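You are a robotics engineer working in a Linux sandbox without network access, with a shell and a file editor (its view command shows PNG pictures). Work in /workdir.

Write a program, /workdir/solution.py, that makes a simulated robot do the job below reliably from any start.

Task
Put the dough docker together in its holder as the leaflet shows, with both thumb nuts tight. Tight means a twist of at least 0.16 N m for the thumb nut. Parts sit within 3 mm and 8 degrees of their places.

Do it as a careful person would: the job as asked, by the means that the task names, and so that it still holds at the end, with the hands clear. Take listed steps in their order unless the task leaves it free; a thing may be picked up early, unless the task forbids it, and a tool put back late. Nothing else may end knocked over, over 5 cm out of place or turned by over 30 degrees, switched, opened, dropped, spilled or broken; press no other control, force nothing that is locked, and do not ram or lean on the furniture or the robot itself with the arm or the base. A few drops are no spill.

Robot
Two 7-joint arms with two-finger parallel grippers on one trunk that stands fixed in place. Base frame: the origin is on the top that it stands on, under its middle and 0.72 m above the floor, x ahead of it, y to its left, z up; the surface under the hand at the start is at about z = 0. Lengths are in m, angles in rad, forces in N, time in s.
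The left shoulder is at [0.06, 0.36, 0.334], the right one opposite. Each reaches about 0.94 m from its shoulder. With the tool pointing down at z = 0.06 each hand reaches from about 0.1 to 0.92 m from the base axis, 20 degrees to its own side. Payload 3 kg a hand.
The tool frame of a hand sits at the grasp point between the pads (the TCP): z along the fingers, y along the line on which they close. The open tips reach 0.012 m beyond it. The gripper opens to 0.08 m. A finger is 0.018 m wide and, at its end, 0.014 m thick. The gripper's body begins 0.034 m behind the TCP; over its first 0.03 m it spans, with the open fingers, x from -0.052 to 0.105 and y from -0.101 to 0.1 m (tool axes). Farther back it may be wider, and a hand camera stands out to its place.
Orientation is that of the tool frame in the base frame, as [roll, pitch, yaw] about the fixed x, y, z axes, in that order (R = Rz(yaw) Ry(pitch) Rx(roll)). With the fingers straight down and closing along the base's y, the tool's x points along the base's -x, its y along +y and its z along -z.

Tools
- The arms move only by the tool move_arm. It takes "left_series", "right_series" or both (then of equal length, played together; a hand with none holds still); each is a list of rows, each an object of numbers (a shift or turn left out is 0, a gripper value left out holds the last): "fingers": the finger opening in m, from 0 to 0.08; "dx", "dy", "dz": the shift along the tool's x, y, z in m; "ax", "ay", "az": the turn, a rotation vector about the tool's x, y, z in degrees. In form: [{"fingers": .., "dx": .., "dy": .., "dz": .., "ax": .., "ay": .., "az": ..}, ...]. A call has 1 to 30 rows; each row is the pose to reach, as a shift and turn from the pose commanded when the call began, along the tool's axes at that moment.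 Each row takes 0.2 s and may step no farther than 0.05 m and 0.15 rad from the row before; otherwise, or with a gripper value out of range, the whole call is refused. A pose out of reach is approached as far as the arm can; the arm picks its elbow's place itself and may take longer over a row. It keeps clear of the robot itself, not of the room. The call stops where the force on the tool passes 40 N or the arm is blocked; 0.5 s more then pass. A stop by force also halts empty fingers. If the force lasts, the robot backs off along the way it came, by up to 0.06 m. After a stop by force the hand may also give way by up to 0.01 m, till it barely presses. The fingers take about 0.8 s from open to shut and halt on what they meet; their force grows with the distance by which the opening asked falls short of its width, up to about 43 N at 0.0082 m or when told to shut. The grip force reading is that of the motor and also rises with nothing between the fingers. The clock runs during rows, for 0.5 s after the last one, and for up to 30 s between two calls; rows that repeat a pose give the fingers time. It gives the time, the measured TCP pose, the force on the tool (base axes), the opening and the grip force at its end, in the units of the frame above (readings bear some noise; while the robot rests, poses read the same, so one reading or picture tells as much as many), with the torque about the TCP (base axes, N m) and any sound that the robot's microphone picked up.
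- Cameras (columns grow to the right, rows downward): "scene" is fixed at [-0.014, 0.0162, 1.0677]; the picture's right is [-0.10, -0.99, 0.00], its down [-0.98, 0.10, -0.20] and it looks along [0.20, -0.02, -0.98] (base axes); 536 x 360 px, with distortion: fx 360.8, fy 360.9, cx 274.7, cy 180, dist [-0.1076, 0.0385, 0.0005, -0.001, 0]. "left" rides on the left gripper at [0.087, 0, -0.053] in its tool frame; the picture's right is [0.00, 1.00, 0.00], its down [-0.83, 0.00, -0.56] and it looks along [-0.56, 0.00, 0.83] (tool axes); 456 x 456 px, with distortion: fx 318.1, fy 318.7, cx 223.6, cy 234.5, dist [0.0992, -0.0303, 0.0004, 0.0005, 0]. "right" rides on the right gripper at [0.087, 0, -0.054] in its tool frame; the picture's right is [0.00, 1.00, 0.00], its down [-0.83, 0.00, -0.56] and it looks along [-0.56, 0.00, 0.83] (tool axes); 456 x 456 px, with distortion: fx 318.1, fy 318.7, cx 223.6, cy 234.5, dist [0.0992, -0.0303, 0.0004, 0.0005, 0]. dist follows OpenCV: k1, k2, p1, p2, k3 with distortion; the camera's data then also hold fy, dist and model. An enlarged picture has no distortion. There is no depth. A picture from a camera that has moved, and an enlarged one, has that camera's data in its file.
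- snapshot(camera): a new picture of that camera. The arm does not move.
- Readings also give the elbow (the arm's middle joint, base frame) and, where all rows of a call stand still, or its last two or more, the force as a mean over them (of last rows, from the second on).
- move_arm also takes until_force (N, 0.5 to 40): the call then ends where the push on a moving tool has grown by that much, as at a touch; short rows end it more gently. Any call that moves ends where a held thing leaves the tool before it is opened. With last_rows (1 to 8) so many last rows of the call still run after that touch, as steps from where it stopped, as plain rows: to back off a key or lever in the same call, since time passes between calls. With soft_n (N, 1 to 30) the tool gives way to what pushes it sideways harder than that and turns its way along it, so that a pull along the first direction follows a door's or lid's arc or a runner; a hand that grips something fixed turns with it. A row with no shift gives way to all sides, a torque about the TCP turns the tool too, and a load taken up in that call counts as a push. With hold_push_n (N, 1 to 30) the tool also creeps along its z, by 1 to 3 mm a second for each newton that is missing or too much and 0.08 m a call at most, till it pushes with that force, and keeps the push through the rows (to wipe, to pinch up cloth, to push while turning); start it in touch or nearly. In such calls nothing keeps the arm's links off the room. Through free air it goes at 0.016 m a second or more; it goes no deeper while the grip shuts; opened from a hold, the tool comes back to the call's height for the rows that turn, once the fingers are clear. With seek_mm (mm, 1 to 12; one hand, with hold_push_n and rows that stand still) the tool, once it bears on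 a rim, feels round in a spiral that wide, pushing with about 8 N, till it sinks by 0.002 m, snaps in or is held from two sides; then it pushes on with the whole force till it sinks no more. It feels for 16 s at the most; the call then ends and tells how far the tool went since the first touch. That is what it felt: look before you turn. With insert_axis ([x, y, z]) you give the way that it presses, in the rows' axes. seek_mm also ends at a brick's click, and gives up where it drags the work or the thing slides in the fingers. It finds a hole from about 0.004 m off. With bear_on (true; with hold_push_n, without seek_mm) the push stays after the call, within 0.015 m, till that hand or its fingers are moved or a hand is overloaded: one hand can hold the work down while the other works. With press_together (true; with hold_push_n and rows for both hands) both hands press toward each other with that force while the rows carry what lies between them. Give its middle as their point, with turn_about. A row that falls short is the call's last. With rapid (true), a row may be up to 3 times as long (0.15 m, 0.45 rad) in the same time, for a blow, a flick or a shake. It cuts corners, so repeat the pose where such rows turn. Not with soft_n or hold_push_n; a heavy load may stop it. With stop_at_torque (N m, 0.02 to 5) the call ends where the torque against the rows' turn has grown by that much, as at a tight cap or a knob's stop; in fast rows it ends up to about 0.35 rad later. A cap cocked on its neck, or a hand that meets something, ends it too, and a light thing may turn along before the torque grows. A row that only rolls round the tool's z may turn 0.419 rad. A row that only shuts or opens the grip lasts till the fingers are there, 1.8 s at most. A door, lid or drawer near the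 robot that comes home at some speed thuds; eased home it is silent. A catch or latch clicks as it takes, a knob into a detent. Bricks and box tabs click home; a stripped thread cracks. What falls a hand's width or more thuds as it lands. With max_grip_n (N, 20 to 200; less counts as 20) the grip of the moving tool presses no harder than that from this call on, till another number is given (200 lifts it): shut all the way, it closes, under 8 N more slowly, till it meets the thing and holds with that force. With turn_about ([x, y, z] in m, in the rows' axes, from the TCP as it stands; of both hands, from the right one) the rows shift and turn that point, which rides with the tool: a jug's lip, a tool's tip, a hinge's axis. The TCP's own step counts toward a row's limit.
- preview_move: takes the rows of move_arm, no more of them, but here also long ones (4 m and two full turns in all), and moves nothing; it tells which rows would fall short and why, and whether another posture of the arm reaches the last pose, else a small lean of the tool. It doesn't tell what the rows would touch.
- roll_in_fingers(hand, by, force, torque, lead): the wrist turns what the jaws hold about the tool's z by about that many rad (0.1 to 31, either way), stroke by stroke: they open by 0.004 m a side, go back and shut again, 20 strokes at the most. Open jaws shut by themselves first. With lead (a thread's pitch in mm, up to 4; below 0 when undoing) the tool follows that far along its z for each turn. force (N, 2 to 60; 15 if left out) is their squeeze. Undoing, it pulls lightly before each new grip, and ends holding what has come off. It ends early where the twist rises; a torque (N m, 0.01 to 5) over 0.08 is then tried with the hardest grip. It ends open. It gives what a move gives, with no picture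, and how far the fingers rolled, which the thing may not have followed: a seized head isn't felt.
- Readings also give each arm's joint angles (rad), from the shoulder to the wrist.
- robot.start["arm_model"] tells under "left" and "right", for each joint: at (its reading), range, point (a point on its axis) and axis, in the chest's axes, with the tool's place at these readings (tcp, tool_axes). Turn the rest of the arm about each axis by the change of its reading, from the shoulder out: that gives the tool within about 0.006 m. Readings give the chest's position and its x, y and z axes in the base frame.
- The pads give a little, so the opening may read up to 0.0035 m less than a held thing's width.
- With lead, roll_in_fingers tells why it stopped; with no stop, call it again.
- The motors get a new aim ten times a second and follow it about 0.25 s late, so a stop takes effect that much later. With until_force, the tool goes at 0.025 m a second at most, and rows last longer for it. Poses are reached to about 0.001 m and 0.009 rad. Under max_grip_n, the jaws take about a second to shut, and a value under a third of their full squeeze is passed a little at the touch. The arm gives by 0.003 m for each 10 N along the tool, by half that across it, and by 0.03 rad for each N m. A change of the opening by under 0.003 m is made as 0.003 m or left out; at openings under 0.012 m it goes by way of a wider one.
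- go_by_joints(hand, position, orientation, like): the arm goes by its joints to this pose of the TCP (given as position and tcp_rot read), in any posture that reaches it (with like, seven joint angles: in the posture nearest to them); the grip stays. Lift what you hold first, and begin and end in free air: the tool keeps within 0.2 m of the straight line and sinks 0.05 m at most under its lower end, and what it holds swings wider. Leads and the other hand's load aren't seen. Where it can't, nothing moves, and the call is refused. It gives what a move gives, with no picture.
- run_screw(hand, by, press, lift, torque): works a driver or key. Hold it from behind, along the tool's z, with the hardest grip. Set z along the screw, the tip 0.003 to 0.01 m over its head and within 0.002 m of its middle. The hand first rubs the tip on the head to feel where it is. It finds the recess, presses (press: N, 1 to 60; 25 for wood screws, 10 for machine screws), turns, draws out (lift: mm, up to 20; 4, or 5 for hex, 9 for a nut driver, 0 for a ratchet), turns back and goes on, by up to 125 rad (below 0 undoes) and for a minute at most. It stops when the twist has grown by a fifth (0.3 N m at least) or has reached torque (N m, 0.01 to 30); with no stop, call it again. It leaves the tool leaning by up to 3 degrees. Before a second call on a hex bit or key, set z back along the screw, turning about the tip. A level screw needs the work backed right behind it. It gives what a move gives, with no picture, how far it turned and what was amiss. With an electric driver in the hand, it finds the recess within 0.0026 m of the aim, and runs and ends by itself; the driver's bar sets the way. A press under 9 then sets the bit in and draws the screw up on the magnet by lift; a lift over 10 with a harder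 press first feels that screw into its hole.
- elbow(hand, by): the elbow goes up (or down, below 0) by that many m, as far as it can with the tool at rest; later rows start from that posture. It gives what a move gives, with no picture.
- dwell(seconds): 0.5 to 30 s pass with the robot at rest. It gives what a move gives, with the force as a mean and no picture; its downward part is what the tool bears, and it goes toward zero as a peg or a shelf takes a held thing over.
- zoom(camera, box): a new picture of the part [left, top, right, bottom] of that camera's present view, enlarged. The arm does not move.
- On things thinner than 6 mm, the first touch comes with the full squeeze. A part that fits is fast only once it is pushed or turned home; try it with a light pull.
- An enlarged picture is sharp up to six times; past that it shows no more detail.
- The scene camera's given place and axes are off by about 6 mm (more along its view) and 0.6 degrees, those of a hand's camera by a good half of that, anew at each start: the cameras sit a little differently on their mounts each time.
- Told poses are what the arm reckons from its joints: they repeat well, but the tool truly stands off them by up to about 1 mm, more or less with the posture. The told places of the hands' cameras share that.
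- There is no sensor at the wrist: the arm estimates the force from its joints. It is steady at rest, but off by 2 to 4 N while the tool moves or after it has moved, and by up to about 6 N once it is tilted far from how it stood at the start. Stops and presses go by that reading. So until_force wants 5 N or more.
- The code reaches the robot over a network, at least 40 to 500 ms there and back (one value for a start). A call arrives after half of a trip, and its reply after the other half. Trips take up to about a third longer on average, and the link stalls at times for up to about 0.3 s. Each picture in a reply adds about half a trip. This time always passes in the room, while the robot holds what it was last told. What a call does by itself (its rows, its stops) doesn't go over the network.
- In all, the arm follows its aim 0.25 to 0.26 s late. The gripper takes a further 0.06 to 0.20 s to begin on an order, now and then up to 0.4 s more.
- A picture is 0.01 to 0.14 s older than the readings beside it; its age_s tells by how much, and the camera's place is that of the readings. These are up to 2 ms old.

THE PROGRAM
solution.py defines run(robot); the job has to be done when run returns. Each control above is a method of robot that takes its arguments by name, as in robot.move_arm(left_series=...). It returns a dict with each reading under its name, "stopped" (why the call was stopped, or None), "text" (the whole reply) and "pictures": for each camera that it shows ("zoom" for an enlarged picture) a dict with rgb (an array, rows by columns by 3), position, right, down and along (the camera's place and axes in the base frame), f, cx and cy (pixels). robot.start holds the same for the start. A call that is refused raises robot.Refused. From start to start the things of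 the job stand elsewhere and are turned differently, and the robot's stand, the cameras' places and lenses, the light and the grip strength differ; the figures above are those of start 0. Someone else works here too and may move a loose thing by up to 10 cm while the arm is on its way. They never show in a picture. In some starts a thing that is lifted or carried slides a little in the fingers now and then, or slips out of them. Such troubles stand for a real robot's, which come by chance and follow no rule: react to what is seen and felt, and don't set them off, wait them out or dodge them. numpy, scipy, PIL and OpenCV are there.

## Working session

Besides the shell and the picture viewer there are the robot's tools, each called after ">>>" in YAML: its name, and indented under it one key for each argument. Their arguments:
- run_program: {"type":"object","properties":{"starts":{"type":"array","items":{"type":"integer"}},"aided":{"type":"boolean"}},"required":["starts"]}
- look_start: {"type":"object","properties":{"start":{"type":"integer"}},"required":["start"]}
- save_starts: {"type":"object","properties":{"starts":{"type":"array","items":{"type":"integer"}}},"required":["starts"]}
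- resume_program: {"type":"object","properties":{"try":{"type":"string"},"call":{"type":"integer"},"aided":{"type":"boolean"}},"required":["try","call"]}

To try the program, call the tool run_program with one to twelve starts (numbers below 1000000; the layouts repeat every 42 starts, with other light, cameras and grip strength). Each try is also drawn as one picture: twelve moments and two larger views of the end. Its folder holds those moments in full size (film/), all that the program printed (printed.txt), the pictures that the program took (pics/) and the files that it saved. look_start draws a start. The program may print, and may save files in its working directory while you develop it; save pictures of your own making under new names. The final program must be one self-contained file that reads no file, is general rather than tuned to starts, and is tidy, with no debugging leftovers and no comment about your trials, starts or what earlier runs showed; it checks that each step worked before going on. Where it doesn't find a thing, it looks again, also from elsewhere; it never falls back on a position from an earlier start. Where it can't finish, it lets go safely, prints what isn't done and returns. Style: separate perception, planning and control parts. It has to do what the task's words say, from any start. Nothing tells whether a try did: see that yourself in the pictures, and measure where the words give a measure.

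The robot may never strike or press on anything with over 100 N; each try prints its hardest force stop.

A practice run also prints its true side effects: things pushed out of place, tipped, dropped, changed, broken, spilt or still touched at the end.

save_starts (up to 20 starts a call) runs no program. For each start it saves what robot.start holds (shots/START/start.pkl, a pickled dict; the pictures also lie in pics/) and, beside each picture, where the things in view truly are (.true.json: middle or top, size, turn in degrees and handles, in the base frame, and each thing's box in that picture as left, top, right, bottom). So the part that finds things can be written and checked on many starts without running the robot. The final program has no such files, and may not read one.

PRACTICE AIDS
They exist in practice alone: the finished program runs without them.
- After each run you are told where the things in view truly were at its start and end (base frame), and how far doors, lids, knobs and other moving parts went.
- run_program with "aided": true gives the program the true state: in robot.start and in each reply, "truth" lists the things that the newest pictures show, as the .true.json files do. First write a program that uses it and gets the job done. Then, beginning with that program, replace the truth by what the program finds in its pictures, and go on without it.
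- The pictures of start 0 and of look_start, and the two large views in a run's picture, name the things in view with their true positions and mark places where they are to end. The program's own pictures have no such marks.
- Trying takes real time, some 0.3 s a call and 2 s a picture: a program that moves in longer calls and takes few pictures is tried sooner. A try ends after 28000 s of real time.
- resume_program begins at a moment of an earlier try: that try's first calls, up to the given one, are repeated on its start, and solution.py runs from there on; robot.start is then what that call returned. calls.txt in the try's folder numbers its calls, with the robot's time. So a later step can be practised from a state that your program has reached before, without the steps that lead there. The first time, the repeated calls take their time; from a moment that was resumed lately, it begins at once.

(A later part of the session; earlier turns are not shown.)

```bash
cd /workdir && cat src/e_plan.py src/f_control.py
```

```text
# ======================================================================================
# Planning: the arms, the room they have, and the choice of a grasp
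# ======================================================================================

class ArmModel:
    """The kinematics of one arm, for many postures at once. The robot gives its own links a berth."""
    BERTH = 0.022
    EASY = np.array([0.0, 0.2, 0.0, 2.2, 0.0, 0.8, -0.6])
    ELBOW_SWING = 0.9

    def __init__(self, start, side):
        model = start["arm_model"][side]
        chest = Pose(start["chest position"], np.transpose(start["chest axes"]))
        self.rest, self.limits = np.array(model["at"]), np.array(model["range"]).T
        self.limits[:, 2] = -self.ELBOW_SWING, self.ELBOW_SWING
        self.points = chest @ model["point"]
        self.axes = np.array([axis / np.linalg.norm(axis) for axis in np.array(model["axis"]) @ chest.R.T])
        self.tool = chest @ Pose(model["tcp"], Rotation.from_matrix(np.transpose(model["tool_axes"])).as_matrix())

    def forward(self, angles):
        """The tool's positions and axes, and each joint's point and axis."""
        R, t = np.tile(np.eye(3), (len(angles), 1, 1)), np.zeros((len(angles), 3))
        points, axes = [], []
        for point, axis, change in zip(self.points, self.axes, (angles - self.rest).T):
            points.append(R @ point + t)
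            axes.append(R @ axis)
            R = R @ Rotation.from_rotvec(np.outer(change, axis)).as_matrix()
            t = points[-1] - R @ point
        return R @ self.tool.t + t, R @ self.tool.R, np.stack(points, 1), np.stack(axes, 1)

    def facing(self, poses):
        """Easy postures that face the poses and have the wrist rolled for them."""
        angles = np.tile(self.EASY, (len(poses), 1))
        ahead = np.array([pose.t for pose in poses]) - self.points[0]
        angles[:, 0] = np.arctan2(ahead[:, 1], ahead[:, 0]) * self.axes[0, 2]
        _, R, _, axes = self.forward(angles)
        roll = np.array([heading(pose) - heading(Pose(R=now)) for pose, now in zip(poses, R)]) * np.sign(axes[:, 6, 2])
        middle = self.limits[:, 6].mean()
        angles[:, 6] = np.clip(middle + wrap(angles[:, 6] + roll - middle), *self.limits[:, 6])
        return angles

    def solve(self, poses, seeds=None):
        """Joint angles for the poses, and how far they stay from their stops (below 0: out of reach)."""
        seeds = self.facing(poses) if seeds is None else np.broadcast_to(seeds, (len(poses), 7))
        goal_t, goal_R = np.array([pose.t for pose in poses]), np.array([pose.R for pose in poses])
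        angles = seeds.copy()
        for count in range(50):
            t, R, points, axes = self.forward(angles)
            error = np.c_[goal_t - t, 0.3 * turn_vector(goal_R @ R.transpose(0, 2, 1))]
            jacobian = np.concatenate([np.cross(axes, t[:, None] - points), 0.3 * axes], axis=2).transpose(0, 2, 1)
            inverse = np.linalg.solve(jacobian @ jacobian.transpose(0, 2, 1) + 1e-4 * np.eye(6), jacobian).transpose(0, 2, 1)
            wish = 0.5 * (np.clip(angles, self.limits[0] + 0.4, self.limits[1] - 0.4) - angles) + 0.04 * (seeds - angles)
            wish *= count < 42
            step = wish + np.einsum("nij,nj->ni", inverse, error - np.einsum("nij,nj->ni", jacobian, wish))
            angles = np.clip(angles + step / np.maximum(1, np.abs(step).max(axis=1, keepdims=True) / 0.3), *self.limits)
        margin = np.minimum(angles - self.limits[0], self.limits[1] - angles).min(axis=1)
        return angles, np.where(np.linalg.norm(error, axis=1) < MM, margin, -1.0)

    def forearm(self, angles):
        """Balls (centres, radii) that cover the arm from the elbow to the wrist."""
        _, R, points, axes = self.forward(angles)
        elbow, wrist, side = points[:, 3], points[:, 4], points[:, 4] - 0.075 * axes[:, 5]
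        knuckle = points[:, 6] - 0.107 * R[:, :, 2]
        centres = [elbow, 0.7 * elbow + 0.3 * wrist, 0.45 * elbow + 0.55 * wrist, 0.25 * elbow + 0.75 * side,
                   side, wrist, (wrist + knuckle) / 2, knuckle]
        return np.stack(centres, 1), np.array([0.11, 0.08, 0.07, 0.055, 0.056, 0.056, 0.056, 0.056])

    def whole(self, angles):
        """Balls that cover the arm in one posture from its shoulder to its hand."""
        t, _, points, axes = (found[0] for found in self.forward(angles[None]))
        centres, radii = self.forearm(angles[None])
        shoulder = [points[1] + s * out * axes[1] - drop * UP for s in (-1, 1) for out, drop in ((0.07, 0), (0.035, 0.08))]
        upper = [points[1] + share * (points[3] - points[1]) for share in (0.3, 0.6)]
        radii = np.r_[radii, [0.06] * 4, 0.08, 0.08, 0.12] + self.BERTH
        return np.vstack([centres[0], shoulder, upper, (t + points[6]) / 2]), radii


def lattice(xs, ys, zs, step=0.011):
    """Points on the level layers `zs` of a box."""
    spans = (np.linspace(low, high, int(np.ceil((high - low) / step)) + 1) for low, high in (xs, ys))
    return np.stack(np.meshgrid(*spans, zs), axis=-1).reshape(-1, 3)


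FINGER_TIP = 0.012
HAND_BODY = np.vstack([lattice((-0.022, 0.022), (-0.101, 0.101), (-0.034, -0.08)),
                       lattice((-0.03, 0.03), (-0.095, 0.095), (-0.115,), 0.02),
                       lattice((-0.052, -0.03), (-0.016, 0.016), (-0.042, -0.08)),
                       lattice((0.075, 0.098), (-0.013, 0.013), (-0.047,)),
                       lattice((0.03, 0.111), (-0.013, 0.013), (-0.067,), 0.014),
                       circle(45, -105)[0][::3] * MM, circle(45, -150)[0][::3] * MM])


def finger_points(opening, width):
    """Points on all that the fingers sweep as they close from this opening to this width."""
    one = np.vstack([lattice((-0.009, 0.009), (width / 2, opening / 2 + 0.014), (FINGER_TIP, 0.002), 0.007),
                     lattice((-0.011, 0.011), (width / 2, opening / 2 + 0.026), (-0.014,), 0.013)])
    return np.vstack([one, one * (1, -1, 1)])


@dataclass
class Block:
    """An upright box with rounded corners."""
    pose: Pose
    half: tuple
    radius: float
    top: float
    bottom: float = -1.0

    def distance(self, points):
        local = np.abs((points[..., :2] - self.pose.t[:2]) @ turn(self.pose.yaw * UP)[:2, :2])
        beside = np.linalg.norm(np.maximum(local - self.half, 0), axis=-1) - self.radius
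        above = np.maximum(points[..., 2] - self.top, self.bottom - points[..., 2])
        return np.hypot(np.maximum(beside, 0), np.maximum(above, 0)) + np.minimum(np.maximum(beside, above), 0)


def block_of(part):
    reach = (Wheel.REACH if part.kind == "wheel" else part.shape.radius) * MM
    return Block(part.pose, (Plate.half * MM * (part.kind == "plate"), 0.0), reach, part.pose.t[2])


def holder_blocks(frame, stack_top):
    """The holder with its rails and handle rest, and the frame with what is on its axle."""
    def block(back, front, half, radius, top):
        return Block(frame @ Pose([(back + front) / 2, 0, 0]), ((front - back) / 2, half), radius, top)

    tip, span = frame.t[2], STUD_SPAN * MM
    return [block(*HOLDER[0], HOLDER[1], 0, 0.011), block(HOLDER[0][0], 0.09, HOLDER[1], 0, 0.022),
            block(0.139, 0.164, 0.027, 0, 0.092), block(span, 0.19, 0, 0.016, 0.098),
            block(0, 0, 0, 0.005, tip), block(span, span, 0, 0.009, tip),
            block(0, 0, 0, Wheel.REACH * MM, min(stack_top, tip - 0.029)),
            block(0, span, 0, 0.014, stack_top * (stack_top > tip - 0.015))]


def robot_blocks(models):
    """The columns under the shoulders, and the trunk's foot, neck, bracket and pole."""
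    columns = [Block(Pose(model.points[0]), (0, 0), radius + ArmModel.BERTH, top)
               for model in models for radius, top in ((0.076, 0.07), (0.06, 0.33))]
    return columns + [Block(Pose(), (0, 0), 0.051, 0.052), Block(Pose([-0.035, 0, 0]), (0.072, 0.03), 0, 0.09),
                      Block(Pose(), (0.069, 0.022), 0.004, 0.11, 0.088), Block(Pose([-0.05, 0, 0]), (0.05, 0), 0.022, 1.0)]


def columns_under(points, known, step=6 * MM):
    """Fills the space under raised points, leaving out specks and the blocks that are known anyway."""
    points = points[np.min([block.distance(points) for block in known], axis=0) > 0.02]
    cells, counts = np.unique(np.round(points / step), axis=0, return_counts=True)
    tree = cKDTree(cells)
    cells = cells[np.array([counts[near].sum() for near in tree.query_ball_point(cells, 2.5)]) >= 45]
    filled = [cell - (0, 0, drop) for cell in cells for drop in range(int(cell[2]))]
    return np.unique(np.reshape(filled + [(0, 0, -1000)], (-1, 3)), axis=0) * step


class Room:
    """What the hands must keep clear of."""
    FAR = 0.06

    def __init__(self, blocks, columns, balls):
        self.blocks, self.columns, self.balls = blocks, columns, balls

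    def distance(self, points):
        flat = points.reshape(-1, 3)
        nearest = np.minimum(self.columns.query(flat, distance_upper_bound=2 * self.FAR)[0] - 3 * MM, 2 * self.FAR)
        middle = flat.mean(axis=0)
        reach = np.linalg.norm(flat - middle, axis=1).max() + 2 * self.FAR
        for block in self.blocks:
            if block.distance(middle) < reach:
                nearest = np.minimum(nearest, block.distance(flat))
        for centre, radius in zip(*self.balls):
            if np.linalg.norm(centre - middle) - radius < reach:
                nearest = np.minimum(nearest, np.linalg.norm(flat - centre, axis=1) - radius)
        return nearest.reshape(points.shape[:-1])

    def around(self, poses, points):
        """For each tool pose, the least room around points that ride with the tool."""
        return self.distance(np.array([pose @ points for pose in poses])).min(axis=1)

    def around_arm(self, model, angles):
        centres, radii = model.forearm(angles)
        return (self.distance(centres[:, 2:]) - radii[2:]).min(axis=1)


TRAVEL_HEIGHT, BEND_HEIGHT = 0.28, 0.07
WIDTHS = {"collar": 0.025, "spacer": 0.022, "wheel": 0.057, "plate": 0.028, "nut": 0.026}
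WIDEST, SPARE_OPENING = 0.08, 0.012


@dataclass
class Reach:
    """A tool pose near the top, with the posture in which the arm comes to rest above it."""
    side: str
    pose: Pose
    opening: float
    angles: np.ndarray
    cost: float

    def is_like(self, other):
        return (self.side == other.side and np.linalg.norm(self.pose.t - other.pose.t) < 0.015
                and np.linalg.norm(turn_vector(self.pose.R @ other.pose.R.T)) < 17 * DEG)


def backed_off(pose, height):
    """The pose drawn back to this height: along the fingers while it is below the bend, then straight up."""
    along = min(height, max(BEND_HEIGHT, pose.t[2]))
    return pose.shifted(pose.R[:, 2] * (along - pose.t[2]) / pose.R[2, 2]).at_height(height)


def shortfall(have, want):
    return np.maximum(0, 1 - have / want) ** 2


def rate_reaches(side, model, room, poses, opening, width):
    """The poses that the arm can come down to, and close its fingers at, with room to spare."""
    fingers = room.around(poses, finger_points(opening, width))
    body = np.full(len(poses), room.FAR)
    free = np.flatnonzero(fingers > 1 * MM)
    for rise in (0, 0.025, 0.06, 0.11, 0.18, 0.26):
        if len(free):
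            raised = [backed_off(poses[i], poses[i].t[2] + rise) for i in free]
            points = np.vstack([HAND_BODY, finger_points(opening, opening)]) if rise > 0.05 else HAND_BODY
            body[free] = np.minimum(body[free], room.around(raised, points))
            free = free[body[free] > 3 * MM]
    if not len(free):
        return []
    poses = [poses[i] for i in free]
    angles, margin = model.solve(poses)
    arm = room.around_arm(model, angles)
    for share in (0.4, 1):
        angles, spare = model.solve([backed_off(pose, pose.t[2] + share * (TRAVEL_HEIGHT - pose.t[2])) for pose in poses], angles)
        margin, arm = np.minimum(margin, spare), np.minimum(arm, room.around_arm(model, angles))
    stretch = np.array([np.linalg.norm((pose.t - model.points[0])[:2]) for pose in poses])
    costs = (shortfall(fingers[free], 0.008) + 2 * shortfall(body[free], 0.025) + 2 * shortfall(arm, 0.03)
             + 1.5 * shortfall(margin, 0.35) + 2 * np.maximum(0, stretch - 0.55)
             + 0.06 * np.abs([heading(pose) for pose in poses]))
    return [Reach(side, pose, opening, posture, cost) for pose, posture, cost, ok
            in zip(poses, angles, costs, (margin > 0.04) & (arm > 0)) if ok]


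def tips_at(point, yaw, tilt, height, aside=0.0):
    """The tool pose whose fingertips have a point this far aside, and their lowest edge at this height."""
    R = pointing_down(yaw, tilt)
    on_pad = np.array([0.008 * min(0, np.sin(tilt)), aside, 0.008])
    return Pose(point - R @ on_pad, R).at_height(height + FINGER_TIP * np.cos(tilt) + 0.009 * abs(np.sin(tilt)))


def follow(tool, part, before):
    """A tool pose that was planned for a part at the pose `before`, moved along with the part."""
    spin = wrap(part.pose.yaw - before.yaw, part.shape.period) if part.shape.period else 0.0
    return tool.turned(spin * UP, before.t).shifted((part.pose.t - before.t) * (1, 1, 0))


def grasp_yaws(part):
    """A wheel is taken by two pins on each side, and the plate across its width."""
    if part.kind == "wheel":
        return part.pose.yaw + (np.arange(12) + 0.5) * Wheel.PITCH
    if part.kind == "plate":
        return part.pose.yaw + np.arange(2) * np.pi
    return np.arange(24) * np.pi / 12


def plan_grasps(part, models, rooms, failed=()):
    """Ways to take a part, leaving out those like any that failed.

    Where an upright hand is cramped, it tilts, takes the plate near an end, or stands aside with
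    its fingers wide open, so that they sweep the part to their middle as they close.
    """
    width, height = WIDTHS[part.kind], 0.005 if part.kind == "nut" else 0.0015
    sweep = (WIDEST - width - SPARE_OPENING) / 2
    ends = part.pose @ np.outer((-0.024, 0, 0.024) if part.kind == "plate" else (0,), (1, 0, 0))
    steep, middle = (-25, -18, -10, 30, 44), [part.pose.t]
    grasps = []
    for points, tilts, aside, extra in ((middle, (0,), 0, 0.0), (middle, (14,), 0, 0.35), (middle, (0, 14), sweep, 0.6),
                                        (ends, (0, *steep), 0, 0.9), (ends, (0, *steep), sweep, 1.2)):
        if not any(grasp.cost < extra for grasp in grasps):
            poses = [tips_at(point, yaw, tilt * DEG, height, offset)
                     for point in points for yaw in grasp_yaws(part) for tilt in tilts for offset in {-aside, aside}]
            opening = WIDEST if aside else width + SPARE_OPENING
            for side in rooms:
                for grasp in rate_reaches(side, models[side], rooms[side], poses, opening, width):
                    grasp.cost += extra + 0.4 * abs(tilt_of(grasp.pose))
                    if not any(grasp.is_like(other) for other in failed):
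                        grasps.append(grasp)
    return grasps


def plan_pushes(part, models, rooms, failed=()):
    """Ways to push a part out into the open with closed fingertips, as (reach, shift) pairs, the best first."""
    block, top = block_of(part), next(iter(rooms.values()))
    middles = part.pose @ np.outer(np.linspace(-1, 1, 5) * block.half[0], (1, 0, 0)) - 4 * MM * UP
    pushes = []
    for yaw in part.pose.yaw + np.arange(12) * np.pi / 6:
        ahead = turn(yaw * UP)[:, 0]
        shifts = [length * ahead for length in (0.02, 0.035, 0.05, 0.065)]
        free = np.cumprod([top.distance(middles + shift).min() > block.radius + 0.004 for shift in shifts])
        if not free[0]:
            continue
        shift = shifts[free.sum() - 1]
        holds = [tips_at(part.pose.t + shift, grasp_yaw, 0.0, 0.002) for grasp_yaw in grasp_yaws(part)]
        openness = min(top.around(holds, HAND_BODY).max(), 0.03)
        behind = block.radius + np.max((middles - part.pose.t) @ ahead) + 0.005
        poses = [tips_at(part.pose.t - (behind + half) * ahead, yaw + quarter * np.pi / 2, tilt * DEG, 0.002)
                 for quarter, half in enumerate((0.01, 0.014) * 2) for tilt in (0, -14, -25, 20, 40)]
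        for side, room in rooms.items():
            for reach in sorted(rate_reaches(side, models[side], room, poses, 0.0, 0.0), key=lambda reach: reach.cost)[:2]:
                way = rate_reaches(side, models[side], room, [reach.pose.shifted(share * shift) for share in (0.5, 1.1)], 0.0, 0.0)
                if len(way) == 2 and not any(reach.is_like(other) for other in failed):
                    pushes.append((max(stop.cost for stop in (reach, *way)) - 100 * openness, reach, shift + 0.005 * ahead))
    return [push[1:] for push in sorted(pushes, key=lambda push: push[0])]


def plan_rests(kind, side, model, room, tilt):
    """Open places on the top where a hand with this tilt can put down what it holds, the best first."""
    spots = lattice((0.15, 0.55), (-0.36, 0.36), (0.005,), 0.02)
    reach = {"wheel": 0.029, "plate": 0.05}.get(kind, 0.013)
    costs = (2 * shortfall(room.distance(spots) - reach, 0.04) + 3 * shortfall(room.distance(spots + 0.05 * UP), 0.12)
             + 0.3 * np.abs(spots[:, 1]))
    rests = []
    for i in [i for i in np.argsort(costs) if room.distance(spots[i]) > reach + 0.008][:60:2]:
        poses = [Pose(spots[i] + 0.01 * UP, pointing_down(yaw, tilt)) for yaw in np.arange(6) * np.pi / 3]
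        for rest in rate_reaches(side, model, room, poses, WIDTHS[kind] + SPARE_OPENING, 0.0):
            rest.cost += costs[i]
            rests.append(rest)
    return sorted(rests, key=lambda rest: rest.cost)


def plan_nudge(wheel, seat, side, model, room):
    """Tool poses that bring a corner of the closed fingertips between two pins and turn the wheel to its seat."""
    error = wrap(wheel.yaw - seat.yaw, Wheel.PITCH)

    def wedge(gap, corner, radius, off):
        R = pointing_down(gap + np.pi - corner * np.pi / 4, -12 * DEG)
        point = wheel.at_height(seat.t[2] - 4 * MM).t + radius * np.array([np.cos(gap + off), np.sin(gap + off), 0])
        return Pose(point - R @ (-0.009, corner * 0.014, FINGER_TIP - 2.5 * MM), R)

    ways = []
    for gap in seat.yaw + (np.arange(12) + 0.5) * Wheel.PITCH:
        for corner in (-1, 1):
            way = [wedge(gap, corner, *stop) for stop in ((0.037, error), (0.026, error), (0.0235, -0.15 * error), (0.037, 0))]
            reaches = rate_reaches(side, model, room, way[:3], 0.0, 0.0)
            if len(reaches) == 3:
                ways.append((max(reach.cost for reach in reaches), reaches[0], way))
    return min(ways, key=lambda way: way[0])[1:] if ways else None


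def deepest_over_studs(tool, frame):
    """The lowest height of the tool at which the hand's body still clears the tips of both studs."""
    body = tool @ HAND_BODY
    tips = frame @ np.array([[0, 0, 0], [STUD_SPAN * MM, 0, 0]])
    over = np.linalg.norm(body[:, None, :2] - tips[:, :2], axis=2).min(axis=1) < 0.014
    return frame.t[2] + 0.006 - np.min(body[over, 2] - tool.t[2], initial=0.034)


# ======================================================================================
# Control: one arm with its gripper and camera
# ======================================================================================

class GaveUp(Exception):
    """A step could not be done; the text says what is the matter."""


class Slipped(Exception):
    """What a hand carried is no longer between its fingers."""


class Hand:
    SOFT_GRIP, HARD_GRIP = 20, 42
    GENTLE_STEP = 0.012

    def __init__(self, robot, side):
        self.robot, self.side = robot, side
        self.model = ArmModel(robot.start, side)
        self.lens = robot.start["pictures"][side]
        self.mount, self.tip_height = Pose(), TIP_HEIGHT
        self.load = None
        self.read(robot.start)
        self.camera = self.pose.inverse() @ View(self.lens, Pose()).told
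        outward = 1 if side == "left" else -1
        shoulder = self.model.points[0] * (1, 1, 0)
        self.parking = Pose(shoulder + (0.16, 0.34 * outward, 0.48), pointing_down(65 * DEG * outward))
        self.parked_balls = self.model.whole(self.model.solve([self.parking])[0][0])

    def read(self, reply):
        def reading(name):
            return np.array(reply[f"{self.side}_{name}"], float)

        self.pose = Pose(reading("position"), Rotation.from_euler("xyz", reading("tcp_rot")).as_matrix())
        self.angles, self.width = reading("joint angles"), float(reading("grip_width"))
        self.moment = float(reading("moment")[2])
        self.stopped = reply.get("stopped")
        if self.load and not self.holds(self.load):
            kind, self.load = self.load, None
            raise Slipped(f"the {kind} slipped out of the {self.side} hand")

    def is_at(self, pose, near=3 * MM, aligned=2 * DEG):
        return (np.linalg.norm(pose.t - self.pose.t) < near
                and np.linalg.norm(turn_vector(pose.R @ self.pose.R.T)) < aligned)

    def play(self, rows, **options):
        rows = [{key: float(value) for key, value in row.items()} for row in rows]
        self.read(self.robot.move_arm(**{f"{self.side}_series": rows}, **options))

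    def move(self, *poses, opening=None, step=0.045, **options):
        """Goes through the poses along straight lines. Returns whether it came to the last."""
        way = []
        for here, there in zip((self.pose, *poses), poses):
            swing = turn_vector(there.R @ here.R.T)
            count = int(max(np.linalg.norm(there.t - here.t) / step, np.linalg.norm(swing) / 0.14)) + 1
            way += [here.turned(share * swing).shifted(share * (there.t - here.t)) for share in np.arange(1, count + 1) / count]
        fingers = {} if opening is None else {"fingers": opening}
        for first in range(0, len(way), 30):
            rows = [self.pose.inverse() @ pose for pose in way[first:first + 30]]
            self.play([dict(zip(("dx", "dy", "dz", "ax", "ay", "az"), np.r_[row.t, turn_vector(row.R) / DEG]), **fingers)
                       for row in rows], **options)
            if self.stopped or not self.is_at(way[first:first + 30][-1], 4 * MM):
                return False
        return True

    def feel(self, *poses, force=8):
        """Like `move`, but slowly, and ends at a touch."""
        return self.move(*poses, step=0.005, until_force=force)

    def home_in(self, pose):
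        """Takes up what the arm's friction leaves of a move."""
        for _ in range(3):
            if np.linalg.norm((pose.t - self.pose.t)[:2]) > 0.4 * MM:
                self.move(pose)

    def rise(self, height, opening=None):
        """Draws back to at least this height."""
        if self.pose.t[2] < height - 5 * MM:
            bend = np.clip(BEND_HEIGHT, self.pose.t[2], height)
            self.move(backed_off(self.pose, bend), backed_off(self.pose, height), opening=opening)

    def sink(self, pose, opening=None):
        """Comes down to a pose from above it, gently. Returns whether it is there."""
        heights = (self.pose.t[2] - 0.02, max(BEND_HEIGHT, pose.t[2]))
        return self.move(*(backed_off(pose, height) for height in heights), pose, opening=opening, step=self.GENTLE_STEP)

    def swing(self, pose, like):
        try:
            self.read(self.robot.go_by_joints(hand=self.side, position=pose.t.tolist(), like=like.tolist(),
                                              orientation=Rotation.from_matrix(pose.R).as_euler("xyz").tolist()))
        except self.robot.Refused:
            return False
        return True

    def travel(self, pose, like=None):
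        """Goes high over the top to a pose, in stages if need be. Returns whether it is there."""
        self.rise(TRAVEL_HEIGHT)
        if self.pose.t[2] < TRAVEL_HEIGHT - 0.04:
            away = (self.pose.t - self.model.points[0]) * (1, 1, 0)
            if not self.move(self.pose.shifted(0.04 * away / np.linalg.norm(away)).at_height(TRAVEL_HEIGHT), step=self.GENTLE_STEP):
                return False
        like = self.model.solve([pose])[0][0] if like is None else like
        if not self.swing(pose, like):
            postures = np.linspace(self.angles, like, 5)[1:-1]
            stages = [Pose(t, R).at_height(max(t[2], TRAVEL_HEIGHT)) for t, R in zip(*self.model.forward(postures)[:2])]
            for stage, posture in zip([*stages, pose], [*postures, like]):
                if not self.swing(stage, posture) and not self.move(stage):
                    break
        return self.is_at(pose, 0.01, 5 * DEG)

    def park(self):
        if not self.is_at(self.parking, 0.03, 10 * DEG) and not self.travel(self.parking):
            raise GaveUp(f"the {self.side} arm cannot get out of the way")

    def grip(self, force=SOFT_GRIP):
        self.play([{"fingers": 0.0}], max_grip_n=force)

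    def open(self, opening=WIDEST):
        self.load = None
        self.play([{"fingers": opening}])

    def holds(self, kind):
        return -6 * MM < self.width - WIDTHS[kind] < 3 * MM

    def room_to_roll(self):
        """How far the wrist can roll back and forth, forth being clockwise as seen from above."""
        _, R, _, axes = self.model.forward(self.angles[None])
        return np.sort((self.model.limits[:, 6] + (0.35, -0.35) - self.angles[6]) * np.sign(axes[0, 6] @ R[0, :, 2]))

    def roll(self, angle, step=0.4, lead=0.0, press=0.0):
        """Rolls about the fingers' axis and follows a thread of this lead."""
        count = int(abs(angle) / step) + 1
        self.play([{"az": share / DEG, "dz": press + lead * share / (2 * np.pi)}
                   for share in angle * np.arange(1, count + 1) / count])

    def let_go_twist(self, opening):
        """Opens, and tells the twist that the fingers bore: the arm's bias cancels in the difference."""
        held = self.moment
        self.open(opening)
        return held - self.moment

    def zoom(self, box):
        reply = self.robot.zoom(camera=self.side, box=[int(edge) for edge in box])
        return View(reply["pictures"]["zoom"], self.mount)

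    def look_wide(self):
        return self.zoom((0, 0, *self.lens["rgb"].shape[1::-1]))

    def look_at(self, point, radius):
        """An enlarged picture of the ball of this radius round a point."""
        size = self.lens["rgb"].shape[0]
        local = (self.pose @ self.camera @ self.mount).inverse() @ point
        flat = local[:2] / local[2]
        pixel = (self.lens["cx"], self.lens["cy"]) + self.lens["f"] * flat * (1 + self.lens["dist"][0] * flat @ flat)
        half = int(np.clip(self.lens["f"] * radius / local[2] * np.sqrt(1 + flat @ flat), size / 12, size / 2))
        middle = np.clip(np.round(pixel), half, size - half)
        return self.zoom((*(middle - half), *(middle + half)))

    def aimed_at(self, point, distance, yaw, tilt):
        """The tool pose that has a point in the middle of the picture, at this distance."""
        R = pointing_down(yaw, tilt)
        return Pose(point - R @ (self.camera @ (distance * UP)), R)
```

```bash
cd /workdir && head -c 29000 src/g_job.py
```

```text
# ======================================================================================
# The job
# ======================================================================================

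ORDER = ("collar", *("wheel", "spacer") * 5, "wheel", "collar", "plate", "nut", "nut")
AXLE_LENGTH = 0.1445
PLATE_DEPTH = 0.010
LOOSE_NUT_RISE = 0.0116
THREAD_LEAD = 1 * MM
TWIST_WANTED = 0.23
STATIONS = (("right", 0.42, -0.28, 15), ("right", 0.22, -0.28, 30), ("right", 0.22, -0.04, 30),
            ("left", 0.42, -0.02, 15), ("left", 0.42, 0.22, 15), ("left", 0.22, 0.22, 30))
STATION_HEIGHT = 0.45
SPANS = {"collar": 0.014, "spacer": 0.013, "wheel": 0.03, "plate": 0.041, "nut": 0.016}
SURE = 0.75


class Bench:
    """The two hands, and what is known of the things on the top."""

    def __init__(self, robot):
        self.hands = {side: Hand(robot, side) for side in SIDES}
        self.models = {side: hand.model for side, hand in self.hands.items()}
        self.active = None
        self.frame, self.columns, self.parts = None, None, []
        self.to_do = list(ORDER)
        self.stack_depth, self.nuts_on = AXLE_LENGTH, []
        self.strain = {}

    def other(self, side):
        return self.hands[SIDES[1 - SIDES.index(side)]]

    def use(self, side):
        """The hand of this side, once the other one is out of its way."""
        self.other(side).park()
        self.active = side
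        return self.hands[side]

    def stud(self, index):
        return self.frame @ Pose([index * STUD_SPAN * MM, 0, 0])

    def rooms(self, without=None):
        top = self.frame.t[2] - self.stack_depth + 0.02 * bool(self.nuts_on)
        blocks = robot_blocks(self.models.values()) + holder_blocks(self.frame, top)
        blocks += [block_of(part) for part in self.parts if part is not without]
        return {side: Room(blocks, self.columns, self.other(side).parked_balls) for side in SIDES}

    def station_views(self, side, x, y, tilt, count=3):
        hand = self.use(side)
        R = pointing_down(0, tilt * DEG)
        pose = Pose((x, y, STATION_HEIGHT) - R @ hand.camera.t, R)
        if not hand.travel(pose):
            return []
        if hand.width < WIDEST - 5 * MM:
            hand.open()
        views = [hand.look_wide()]
        for shift in ((0.045, 0, 0), (0, 0.045, 0))[:count - 1]:
            hand.move(pose.shifted(shift))
            views.append(hand.look_wide())
        return views

    def survey(self):
        """Looks the top over, calibrates both cameras on the frame, and maps parts and obstacles."""
        groups = [(station[0], self.station_views(*station)) for station in STATIONS]
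        views = [view for _, group in groups for view in group]
        self.take_holder(views)
        for side in SIDES:
            self.calibrate_camera(self.use(side))
        for side, group in groups:
            for view in group:
                view.camera = view.told @ self.hands[side].mount
        at_axle = Pose(self.frame.t, pointing_down(0)).at_height(0.135)
        self.strain = {side: float(shortfall(model.solve([at_axle])[1][0], 0.2)) for side, model in self.models.items()}
        raised = np.vstack([raised_points(group) for _, group in groups if group])
        known = robot_blocks(self.models.values()) + holder_blocks(self.frame, 0.0)
        self.note(parts_in_all(views))
        self.columns = cKDTree(columns_under(raised, known + [block_of(part) for part in self.parts if part.score > 0.8]))

    def take_holder(self, views):
        holder = find_holder(views)
        if holder.score < 0.3:
            raise GaveUp("the holder is not in sight")
        self.frame = holder.pose

    def frame_shape(self):
        depth = self.stack_depth / MM
        bare = [min(45.0, depth), 40.0 if depth > Stud.LENGTH - 3 else depth]
        return Frame([0 if index in self.nuts_on else length for index, length in enumerate(bare)])

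    def frame_view(self, hand, radius):
        return hand.look_at(self.frame @ (np.array([STUD_SPAN / 2, 0, -12]) * MM), radius)

    def sight_frame(self, hand, wanted):
        """Views of the studs from several sides, with the fit of the frame in each."""
        inward = -1 if hand.side == "left" else 1
        views, frames = [], []
        for distance, yaw, tilt in ((0.17, 0, 10), (0.3, 0, 20), (0.15, 45, 30), (0.13, 90, 0), (0.13, 40, -5), (0.13, -15, 0)):
            middle = self.frame @ np.array([STUD_SPAN * MM / 2, 0, 0])
            pose = hand.aimed_at(middle, distance, inward * yaw * DEG, tilt * DEG)
            if not views and not hand.travel(pose.at_height(max(pose.t[2], TRAVEL_HEIGHT))):
                continue
            if not hand.move(pose):
                continue
            view = self.frame_view(hand, 0.05 if views else 0.06)
            guesses = [self.frame.turned(yaw * DEG * UP, middle) for yaw in ((0,) if views else range(-9, 10, 3))]
            fit = locate(view, self.frame_shape(), guesses, 0.012 if views else 0.025, (0.01, 0.01, 0.004, 0.02, 0.02, 0.1))
            if fit.score > 0.45:
                views.append(view)
                frames.append(fit.pose)
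                self.frame = frames[0]
            if len(views) == wanted:
                break
        return views, frames

    def calibrate_camera(self, hand):
        for _ in range(3):
            views, frames = self.sight_frame(hand, 6)
            if len(views) >= 3:
                hand.mount, self.frame, miss = calibrate(views, frames)
                hand.tip_height = self.frame.t[2]
                if miss < 0.6 * MM:
                    return
            hand.mount = Pose()
            self.find_holder_again()
            self.use(hand.side)
        raise GaveUp(f"the {hand.side} camera does not make out the frame's studs")

    def find_holder_again(self):
        self.take_holder([view for station in STATIONS for view in self.station_views(*station, count=2)])

    def refit_frame(self, hand):
        """Measures the frame anew, for it has play in its holder. Returns whether it is in sight."""
        guess = self.frame.at_height(hand.tip_height)
        for radius in (0.004, 0.02):
            fit = locate(self.frame_view(hand, 0.04 + radius), self.frame_shape(), [guess], radius,
                         (0.005, 0.005, 0.0003, 0.015, 0.015, 0.03))
            if fit.score > 0.45:
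                self.frame = fit.pose
                return True
        return False

    def recover_frame(self):
        """Finds the frame again, in case its holder was moved."""
        self.find_holder_again()
        if not self.sight_frame(self.hands[self.active], 1)[0]:
            raise GaveUp("the frame's studs are not in sight")

    def note(self, sightings):
        """Takes in parts that were seen; they replace what was thought to be in their places.

        Returns whether any of them is news.
        """
        news = False
        for seen in sightings:
            if within(self.frame.inverse() @ seen.pose.t, HOLDER):
                continue
            same = [part for part in self.parts if overlap(part, seen) or overlap(seen, part)]
            if len(same) == 1 and same[0].kind == seen.kind:
                news |= differs(same[0], seen.pose)
                same[0].pose, same[0].score = seen.pose, max(seen.score, same[0].score)
            elif seen.score > 0.8 or not same:
                self.parts = [part for part in self.parts if part not in same] + [seen]
                news = True
        return news

    def glance(self, hand):
        return self.note([part for part in parts_in(hand.look_wide()) if part.score > SURE])

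    def lacks(self, kind):
        """Whether fewer parts of this kind are known than are still to be put on."""
        return sum(part.kind == kind and part.score > SURE for part in self.parts) < self.to_do.count(kind)

    def search(self, kind):
        """Looks from one station after another, the nearest first, until no part of this kind is lacking."""
        here = self.hands[self.active].pose.t[:2]
        for station in sorted(STATIONS, key=lambda station: (station[0] != self.active, np.linalg.norm(here - station[1:3]))):
            if self.lacks(kind):
                self.note(parts_in_all(self.station_views(*station)))


class Fetcher:
    """Finds a part on the top and brings it up in one hand."""

    def __init__(self, bench):
        self.bench = bench
        self.failed, self.searched = [], set()

    def choose(self, kind):
        """The part to take next: a sure one near the axle, where the room shrinks as the stack grows."""
        bench = self.bench
        if bench.lacks(kind) and (kind not in self.searched or not any(part.kind == kind for part in bench.parts)):
            bench.search(kind)
            self.searched.add(kind)
        parts = [part for part in bench.parts if part.kind == kind]
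        if not parts:
            raise GaveUp(f"no {kind} is in sight")
        return min(parts, key=lambda part: (part.score < SURE, part.snags, np.linalg.norm(part.pose.t[:2] - bench.frame.t[:2])))

    def best_grasp(self, part):
        bench = self.bench

        def effort(grasp):
            return grasp.cost + bench.strain[grasp.side] + 0.1 * (grasp.side != bench.active)

        return min(plan_grasps(part, bench.models, bench.rooms(part), self.failed), key=effort, default=None)

    def fetch(self, kind):
        """Returns the hand that holds a part of this kind, and the part's pose in the tool's frame."""
        bench = self.bench
        for _ in range(20):
            part = self.choose(kind)
            planned, grasp = part.pose, self.best_grasp(part)
            if grasp is None and part.score < SURE:
                bench.parts.remove(part)
            elif grasp is None:
                self.push_out(part)
            elif self.hover(grasp) and not bench.glance(bench.hands[grasp.side]):
                held = self.pick(part, planned, grasp)
                if held:
                    return bench.hands[grasp.side], held
        raise GaveUp(f"no {kind} could be picked up")

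    def hover(self, reach):
        """Goes above a reach with open fingers. Returns whether the arm came there."""
        hand = self.bench.use(reach.side)
        hand.rise(TRAVEL_HEIGHT, WIDEST)
        if hand.width < WIDEST - 5 * MM:
            hand.open()
        there = hand.travel(backed_off(reach.pose, TRAVEL_HEIGHT), reach.angles)
        if not there:
            self.failed.append(reach)
        return there

    def measure(self, hand, part):
        """Measures a part from close by. Returns whether it is there."""
        view = hand.look_at(part.pose.t, SPANS[part.kind] + 0.008)
        guesses = [part.pose.turned(yaw * DEG * UP) for yaw in ((-5, 0, 5) if part.shape.period else (0,))]
        fit = locate(view, part.shape, guesses, 0.008, (0.01, 0.01, 0.001, 0.01, 0.01, 0.1))
        there = fit.score > 0.55 * part.shape.usual_score and abs(fit.pose.t[2] - part.pose.t[2]) < 3 * MM
        if there:
            part.pose = fit.pose
        return there

    def pick(self, part, planned, grasp):
        """Takes a part with a grasp made for it at the pose `planned`. Returns its pose in the hand, or None."""
        bench, hand = self.bench, self.bench.hands[grasp.side]
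        above = backed_off(follow(grasp.pose, part, planned), grasp.pose.t[2] + 0.03)
        if not hand.sink(above, grasp.opening):
            self.failed.append(grasp)
        elif not self.measure(hand, part):
            bench.parts.remove(part)
            self.searched.discard(part.kind)
        else:
            pose = follow(grasp.pose, part, planned)
            hand.feel(backed_off(pose, pose.t[2] + 0.022), pose)
            if hand.is_at(pose, 2.5 * MM):
                hand.grip()
                if hand.holds(part.kind):
                    bench.parts.remove(part)
                    hand.load, held = part.kind, hand.pose.inverse() @ part.pose
                    return held.shifted((0, -held.t[1], 0))
                hand.open(grasp.opening)
            part.snags += 1
            if part.snags > 1:
                self.failed.append(grasp)
        hand.rise(TRAVEL_HEIGHT)
        hand.open()
        bench.glance(hand)
        return None

    def push_out(self, part):
        """Pushes a part that the fingers have no room to take out into the open."""
        bench = self.bench
        part.snags += 1
        for reach, shift in plan_pushes(part, bench.models, bench.rooms(part), self.failed)[:1]:
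            hand = bench.hands[reach.side]
            if self.hover(reach) and not bench.glance(hand):
                hand.grip()
                if hand.sink(backed_off(reach.pose, reach.pose.t[2] + 0.015)) and hand.feel(reach.pose):
                    hand.feel(reach.pose.shifted(shift), force=10)
                    part.pose = part.pose.shifted(0.9 * (hand.pose.t - reach.pose.t) * (1, 1, 0))
                    hand.move(hand.pose.shifted(-0.1 * shift))
                self.failed.append(reach)
                hand.rise(TRAVEL_HEIGHT)
                hand.open()
                bench.glance(hand)

    def put_down(self, hand, held):
        """Lays what a hand holds on an open place, from where it can be taken afresh."""
        bench, kind, up = self.bench, hand.load, held.R[:, 2]
        tilt = np.clip(np.arctan2(up[0], -up[2]), -25 * DEG, 44 * DEG)
        tried = []
        for rest in plan_rests(kind, hand.side, hand.model, bench.rooms()[hand.side], tilt):
            if len(tried) == 6 or any(np.linalg.norm(rest.pose.t - other.pose.t) < 0.05 for other in tried):
                continue
            tried.append(rest)
            if hand.travel(backed_off(rest.pose, TRAVEL_HEIGHT), rest.angles) and hand.sink(backed_off(rest.pose, 0.04)):
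                hand.feel(backed_off(rest.pose, 0.0145), force=6)
                lying = hand.pose @ held
                bench.parts.append(Part(kind, upright([*lying.t[:2], SHAPES[kind].height * MM], lying.yaw), SURE + 0.01))
                hand.open(rest.opening)
                hand.rise(TRAVEL_HEIGHT)
                return
        raise GaveUp(f"there is no room to put down the {kind}")


class Assembler:
    """Puts the parts in their places, one after another, and checks each."""

    def __init__(self, bench):
        self.bench, self.fetcher = bench, Fetcher(bench)
        self.held = None
        self.trim = {side: np.zeros(3) for side in SIDES}

    def seat(self, kind, stud, phase):
        """The pose in which a part is to end."""
        bench = self.bench
        frame = upright(bench.stud(stud).t, bench.frame.yaw + phase)
        depth = Stud.LENGTH * MM if kind == "plate" else bench.stack_depth
        if kind == "plate":
            frame = Pose((bench.stud(0).t + bench.stud(1).t) / 2, frame.R)
        return frame.shifted((SHAPES[kind].height * MM - depth) * UP)

    def tool_for(self, kind, goal):
        """The tool pose that puts the held part at the goal, with the fingers across the frame."""
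        period = SHAPES[kind].period or 1e-3
        tool = goal @ self.held.inverse()
        off = wrap(self.bench.frame.yaw - heading(tool))
        return tool.turned(period * np.round(off / period) * UP, goal.t)

    def suits(self, hand, tool):
        """Whether the part lies in the fingers so that the hand can lower it at this pose."""
        return (-5 * DEG < tilt_of(tool) < 20 * DEG and abs(tool.R[2, 1]) < 0.2 and abs(self.held.t[0]) < 0.014
                and hand.model.solve([tool.at_height(TRAVEL_HEIGHT), tool.at_height(0.135)])[1].min() > 0.03)

    def lookout(self, tool):
        """A pose with these axes from which the camera sees both studs below a held part."""
        ahead = turn(heading(tool) * UP) @ np.array([0.04 + 0.08 * tilt_of(tool), 0, 0])
        return Pose(self.bench.frame.t + ahead, tool.R).at_height(TRAVEL_HEIGHT)

    def measure_held(self, hand):
        """Measures how the part lies in the fingers now."""
        shape, guess = SHAPES[hand.load], hand.pose @ self.held
        for reach in (0.008, 0.014):
            view = hand.look_at(guess.t, SPANS[hand.load] + reach)
            fit = locate(view, shape, [guess], reach, (0.004, 0.004, 0.002, 0.1, 0.1, 0.1))
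            if fit.score > 0.45 * shape.usual_score:
                self.held = hand.pose.inverse() @ fit.pose
                return

    def sight_studs(self, hand):
        """Measures the frame from the lookout, or from beside it. Returns whether it is in sight."""
        lookout = hand.pose
        return self.bench.refit_frame(hand) or any(hand.move(lookout.shifted(shift)) and self.bench.refit_frame(hand)
                                                   for shift in ((0.02, 0.02, 0), (0.02, -0.02, 0.02)))

    def line_up(self, hand, seat):
        """Brings the held part just over the tip. Returns whether the hand could do so."""
        kind = hand.load
        for gap in (0.015, 0.005):
            self.measure_held(hand)
            above = self.tool_for(kind, seat.at_height(self.bench.frame.t[2] + SHAPES[kind].height * MM + gap))
            if not (self.suits(hand, above) and hand.move(above, step=Hand.GENTLE_STEP)):
                return False
        return True

    def lower(self, hand, seat):
        """Lowers the held part as far as the hand can go with it. Returns whether it went that far.

        Where the part catches at the start of its close fit, the hand tries again a little aside.
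        """
        kind, frame = hand.load, self.bench.frame
        seated = self.tool_for(kind, seat).shifted(self.trim[hand.side])
        end = seated.at_height(max(seated.t[2] + 1.5 * MM, deepest_over_studs(seated, frame)))
        gate = seated.t[2] + frame.t[2] + SHAPES[kind].height * MM - seat.t[2]
        gate -= 0.0 if kind in ("plate", "nut") else Stud.LENGTH * MM
        enough = gate - 2.8 * MM if kind == "nut" else end.t[2] + 2.5 * MM
        if not hand.feel(end.at_height(gate + 2.5 * MM)):
            return False
        for aside in (np.zeros(3), *(1 * MM * turn(step * 144 * DEG * UP)[:, 0] for step in range(5))):
            hand.home_in(end.shifted(aside).at_height(gate + 2.5 * MM))
            hand.feel(end.shifted(aside))
            if hand.pose.t[2] < enough:
                self.trim[hand.side] += 0.5 * aside
                return True
            hand.move(hand.pose.at_height(gate + 2.5 * MM))
        return False

    def thread(self, hand, stud, phase):
        """Carries the held part to its stud, lowers it and lets go. Returns whether it came to that."""
        bench, kind = self.bench, hand.load
        for _ in range(3):
            tool = self.tool_for(kind, self.seat(kind, stud, phase))
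            if not (self.suits(hand, tool) and hand.travel(self.lookout(tool))):
                break
            if not self.sight_studs(hand):
                self.fetcher.put_down(hand, self.held)
                bench.recover_frame()
                return False
            seat = self.seat(kind, stud, phase)
            if self.line_up(hand, seat) and self.lower(hand, seat):
                hand.open(WIDTHS[kind] + SPARE_OPENING)
                return True
            print(f"the {kind} does not go on; trying again")
            hand.move(hand.pose.at_height(max(hand.pose.t[2], bench.frame.t[2] + 0.03)), step=0.005)
        self.fetcher.put_down(hand, self.held)
        return False

    def measure_placed(self, hand, kind, guess, play):
        """The fit of a part on its stud, which may be up to `play` above or below the guess."""
        view = hand.look_at(guess.t, SPANS[kind] + 0.006 + play)
        shape = SHAPES[kind]
        guesses = [guess.shifted(rise * UP).turned(yaw * UP) for rise in np.arange(-play, play + 1e-4, 1.5 * MM)
                   for yaw in (shape.yaws - 12 * DEG if kind == "wheel" else (0,))]
        best = sorted(guesses, key=lambda pose: -fit_score(view, shape, pose, 3.0))[:3]
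        return max((locate(view, shape, [pose], 0.002, (0.001, 0.001, 0.002, 0.03, 0.03, 0.1), tries=1) for pose in best),
                   key=lambda fit: fit.score)

    def inspect(self, hand, kind, seat):
        """The pose of a part that is seen to be down on its seat, or None if no view shows it there."""
        hand.rise(self.bench.frame.t[2] + 0.05, WIDEST)
        for yaw in (None, 25, -25):
            if yaw is not None:
                pose = hand.aimed_at(seat.t, 0.22, self.bench.frame.yaw + yaw * DEG, 0.0)
                if not hand.travel(pose.at_height(TRAVEL_HEIGHT)):
                    continue
            fit = self.measure_placed(hand, kind, seat, 3 * MM)
            if fit.score > 0.45 * SHAPES[kind].usual_score and abs(fit.pose.t[2] - seat.t[2]) < 3.5 * MM:
                return fit.pose
        return None

    def put_on(self, kind, stud, phase=0.0):
        """Sets a part of this kind on a stud. Returns the hand that did it and where the part is seen."""
        bench = self.bench
        for _ in range(10):
            try:
                hand, self.held = self.fetcher.fetch(kind)
                if not self.thread(hand, stud, phase):
                    continue
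            except Slipped as slip:
                print(slip)
                hand = bench.hands[bench.active]
                hand.open()
            if np.linalg.norm((hand.pose.t - bench.stud(stud).t)[:2]) < 0.06:
                seat = self.seat(kind, stud, phase)
                placed = self.inspect(hand, kind, seat.at_height(bench.frame.t[2] + LOOSE_NUT_RISE) if kind == "nut" else seat)
                if placed:
                    return hand, placed
            self.fetcher.searched.discard(kind)
            hand.rise(TRAVEL_HEIGHT)
            bench.glance(hand)
        raise GaveUp(f"the {kind} could not be put in its place")

    def stagger(self, hand, seat):
        """Turns a wheel on the axle until its pins point as the leaflet shows."""
        bench, errors = self.bench, []
        for _ in range(6):
            wheel = self.inspect(hand, "wheel", seat)
            if wheel is None:
                raise GaveUp("a wheel is not seen in its place on the axle")
            errors.append(abs(wrap(wheel.yaw - seat.yaw, Wheel.PITCH)))
            if errors[-1] < (3 if len(errors) < 4 else 6) * DEG:
                return
            nudge = plan_nudge(wheel, seat, hand.side, hand.model, bench.rooms()[hand.side])
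            if nudge is None or not hand.travel(backed_off(nudge[0].pose, TRAVEL_HEIGHT), nudge[0].angles):
                hand = bench.use(bench.other(hand.side).side)
                hand.travel(self.lookout(Pose(R=pointing_down(bench.frame.yaw))))
                continue
            way = nudge[1]
            hand.grip()
            if hand.sink(backed_off(way[0], way[0].t[2] + 0.012)) and hand.feel(way[0]):
                hand.feel(*way[1:3], force=6)
                hand.move(way[3], step=0.005)
            hand.rise(bench.frame.t[2] + 0.05)
            hand.open()
        raise GaveUp("a wheel's pins could not be turned to their place")

    def regrip_nut(self, hand, nut, back, force):
        """Winds the open hand back, centres it on the nut and grips. Returns the nut's pose."""
        hand.roll(back)
        for _ in range(3):
            fit = self.measure_placed(hand, "nut", nut, 1.5 * MM)
            if fit.score > 0.4:
                hand.move(Pose(fit.pose.t + 1 * MM * UP, pointing_down(heading(hand.pose))))
                hand.grip(force)
                return upright(fit.pose.t)
            hand.roll(0.4)
        raise GaveUp("the nut is not in sight on its stud")

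    def tighten(self, hand, nut, seat):
        """Turns a nut down in a grip that slips before the thread can suffer. Returns the twist that it bears.

        The twist reading is rough, so it has to pass the mark three times, with the nut down on the plate.
        """
        opening, force, twist, passed = WIDTHS["nut"] + 0.01, 30, 0.0, []
        hand.move(Pose(nut.t + 1 * MM * UP, pointing_down(heading(hand.pose))), opening=opening, step=0.005)
        for _ in range(30):
            biting = twist > 0.12 or bool(passed)
            back, forth = hand.room_to_roll()
            nut = self.regrip_nut(hand, nut, min(0.0, forth - 1.5) if biting else back, force)
            if biting:
                hand.roll(0.7, step=0.08)
            else:
                hand.roll(hand.room_to_roll()[1], lead=THREAD_LEAD, press=0.5 * MM)
            twist = hand.let_go_twist(opening)
            if twist > TWIST_WANTED and nut.t[2] < seat.t[2] + 1.5 * MM:
                passed.append(twist)
                if len(passed) == 3:
                    return min(passed)
            elif biting and twist > 0.08:
                force = min(force + 3, Hand.HARD_GRIP)
            elif twist < 0.06:
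                passed = []
        raise GaveUp("a nut does not come tight")

    def assemble(self):
        bench, wheel_seat = self.bench, None
        while bench.to_do:
            kind = bench.to_do[0]
            if kind == "nut":
                stud = 1 - len(bench.nuts_on)
                hand, nut = self.put_on(kind, stud)
                bench.nuts_on.append(stud)
                print(f"nut tight with {self.tighten(hand, nut, self.seat(kind, stud, 0.0)):.2f} N m")
            else:
                phase = Wheel.PITCH / 2 * (kind == "wheel" and bench.to_do.count(kind) % 2)
                hand, _ = self.put_on(kind, 0, phase)
                if kind == "wheel":
                    wheel_seat = self.seat(kind, 0, phase)
                if wheel_seat and kind != "plate":
                    self.stagger(hand, wheel_seat)
                bench.stack_depth = PLATE_DEPTH if kind == "plate" else bench.stack_depth - SHAPES[kind].height * MM
            bench.to_do.pop(0)

    def clear_hands(self):
        """Puts down what a hand still holds, and draws both hands away."""
        for hand in self.bench.hands.values():
            try:
                if hand.load:
                    self.fetcher.put_down(hand, self.held)
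            except (GaveUp, Slipped) as trouble:
                print(trouble)
                hand.load = None
                hand.feel(hand.pose.at_height(0.02), force=6)
            if hand.width < WIDEST - 5 * MM:
                hand.open(min(hand.width + SPARE_OPENING, WIDEST))
            hand.rise(TRAVEL_HEIGHT)


def run(robot):
    bench = Bench(robot)
    assembler = Assembler(bench)
    try:
        bench.survey()
        assembler.assemble()
    except (GaveUp, robot.Refused) as trouble:
        print(f"Not done, because {trouble}. Still to do: {', '.join(bench.to_do)}.")
    finally:
        assembler.clear_hands()
```

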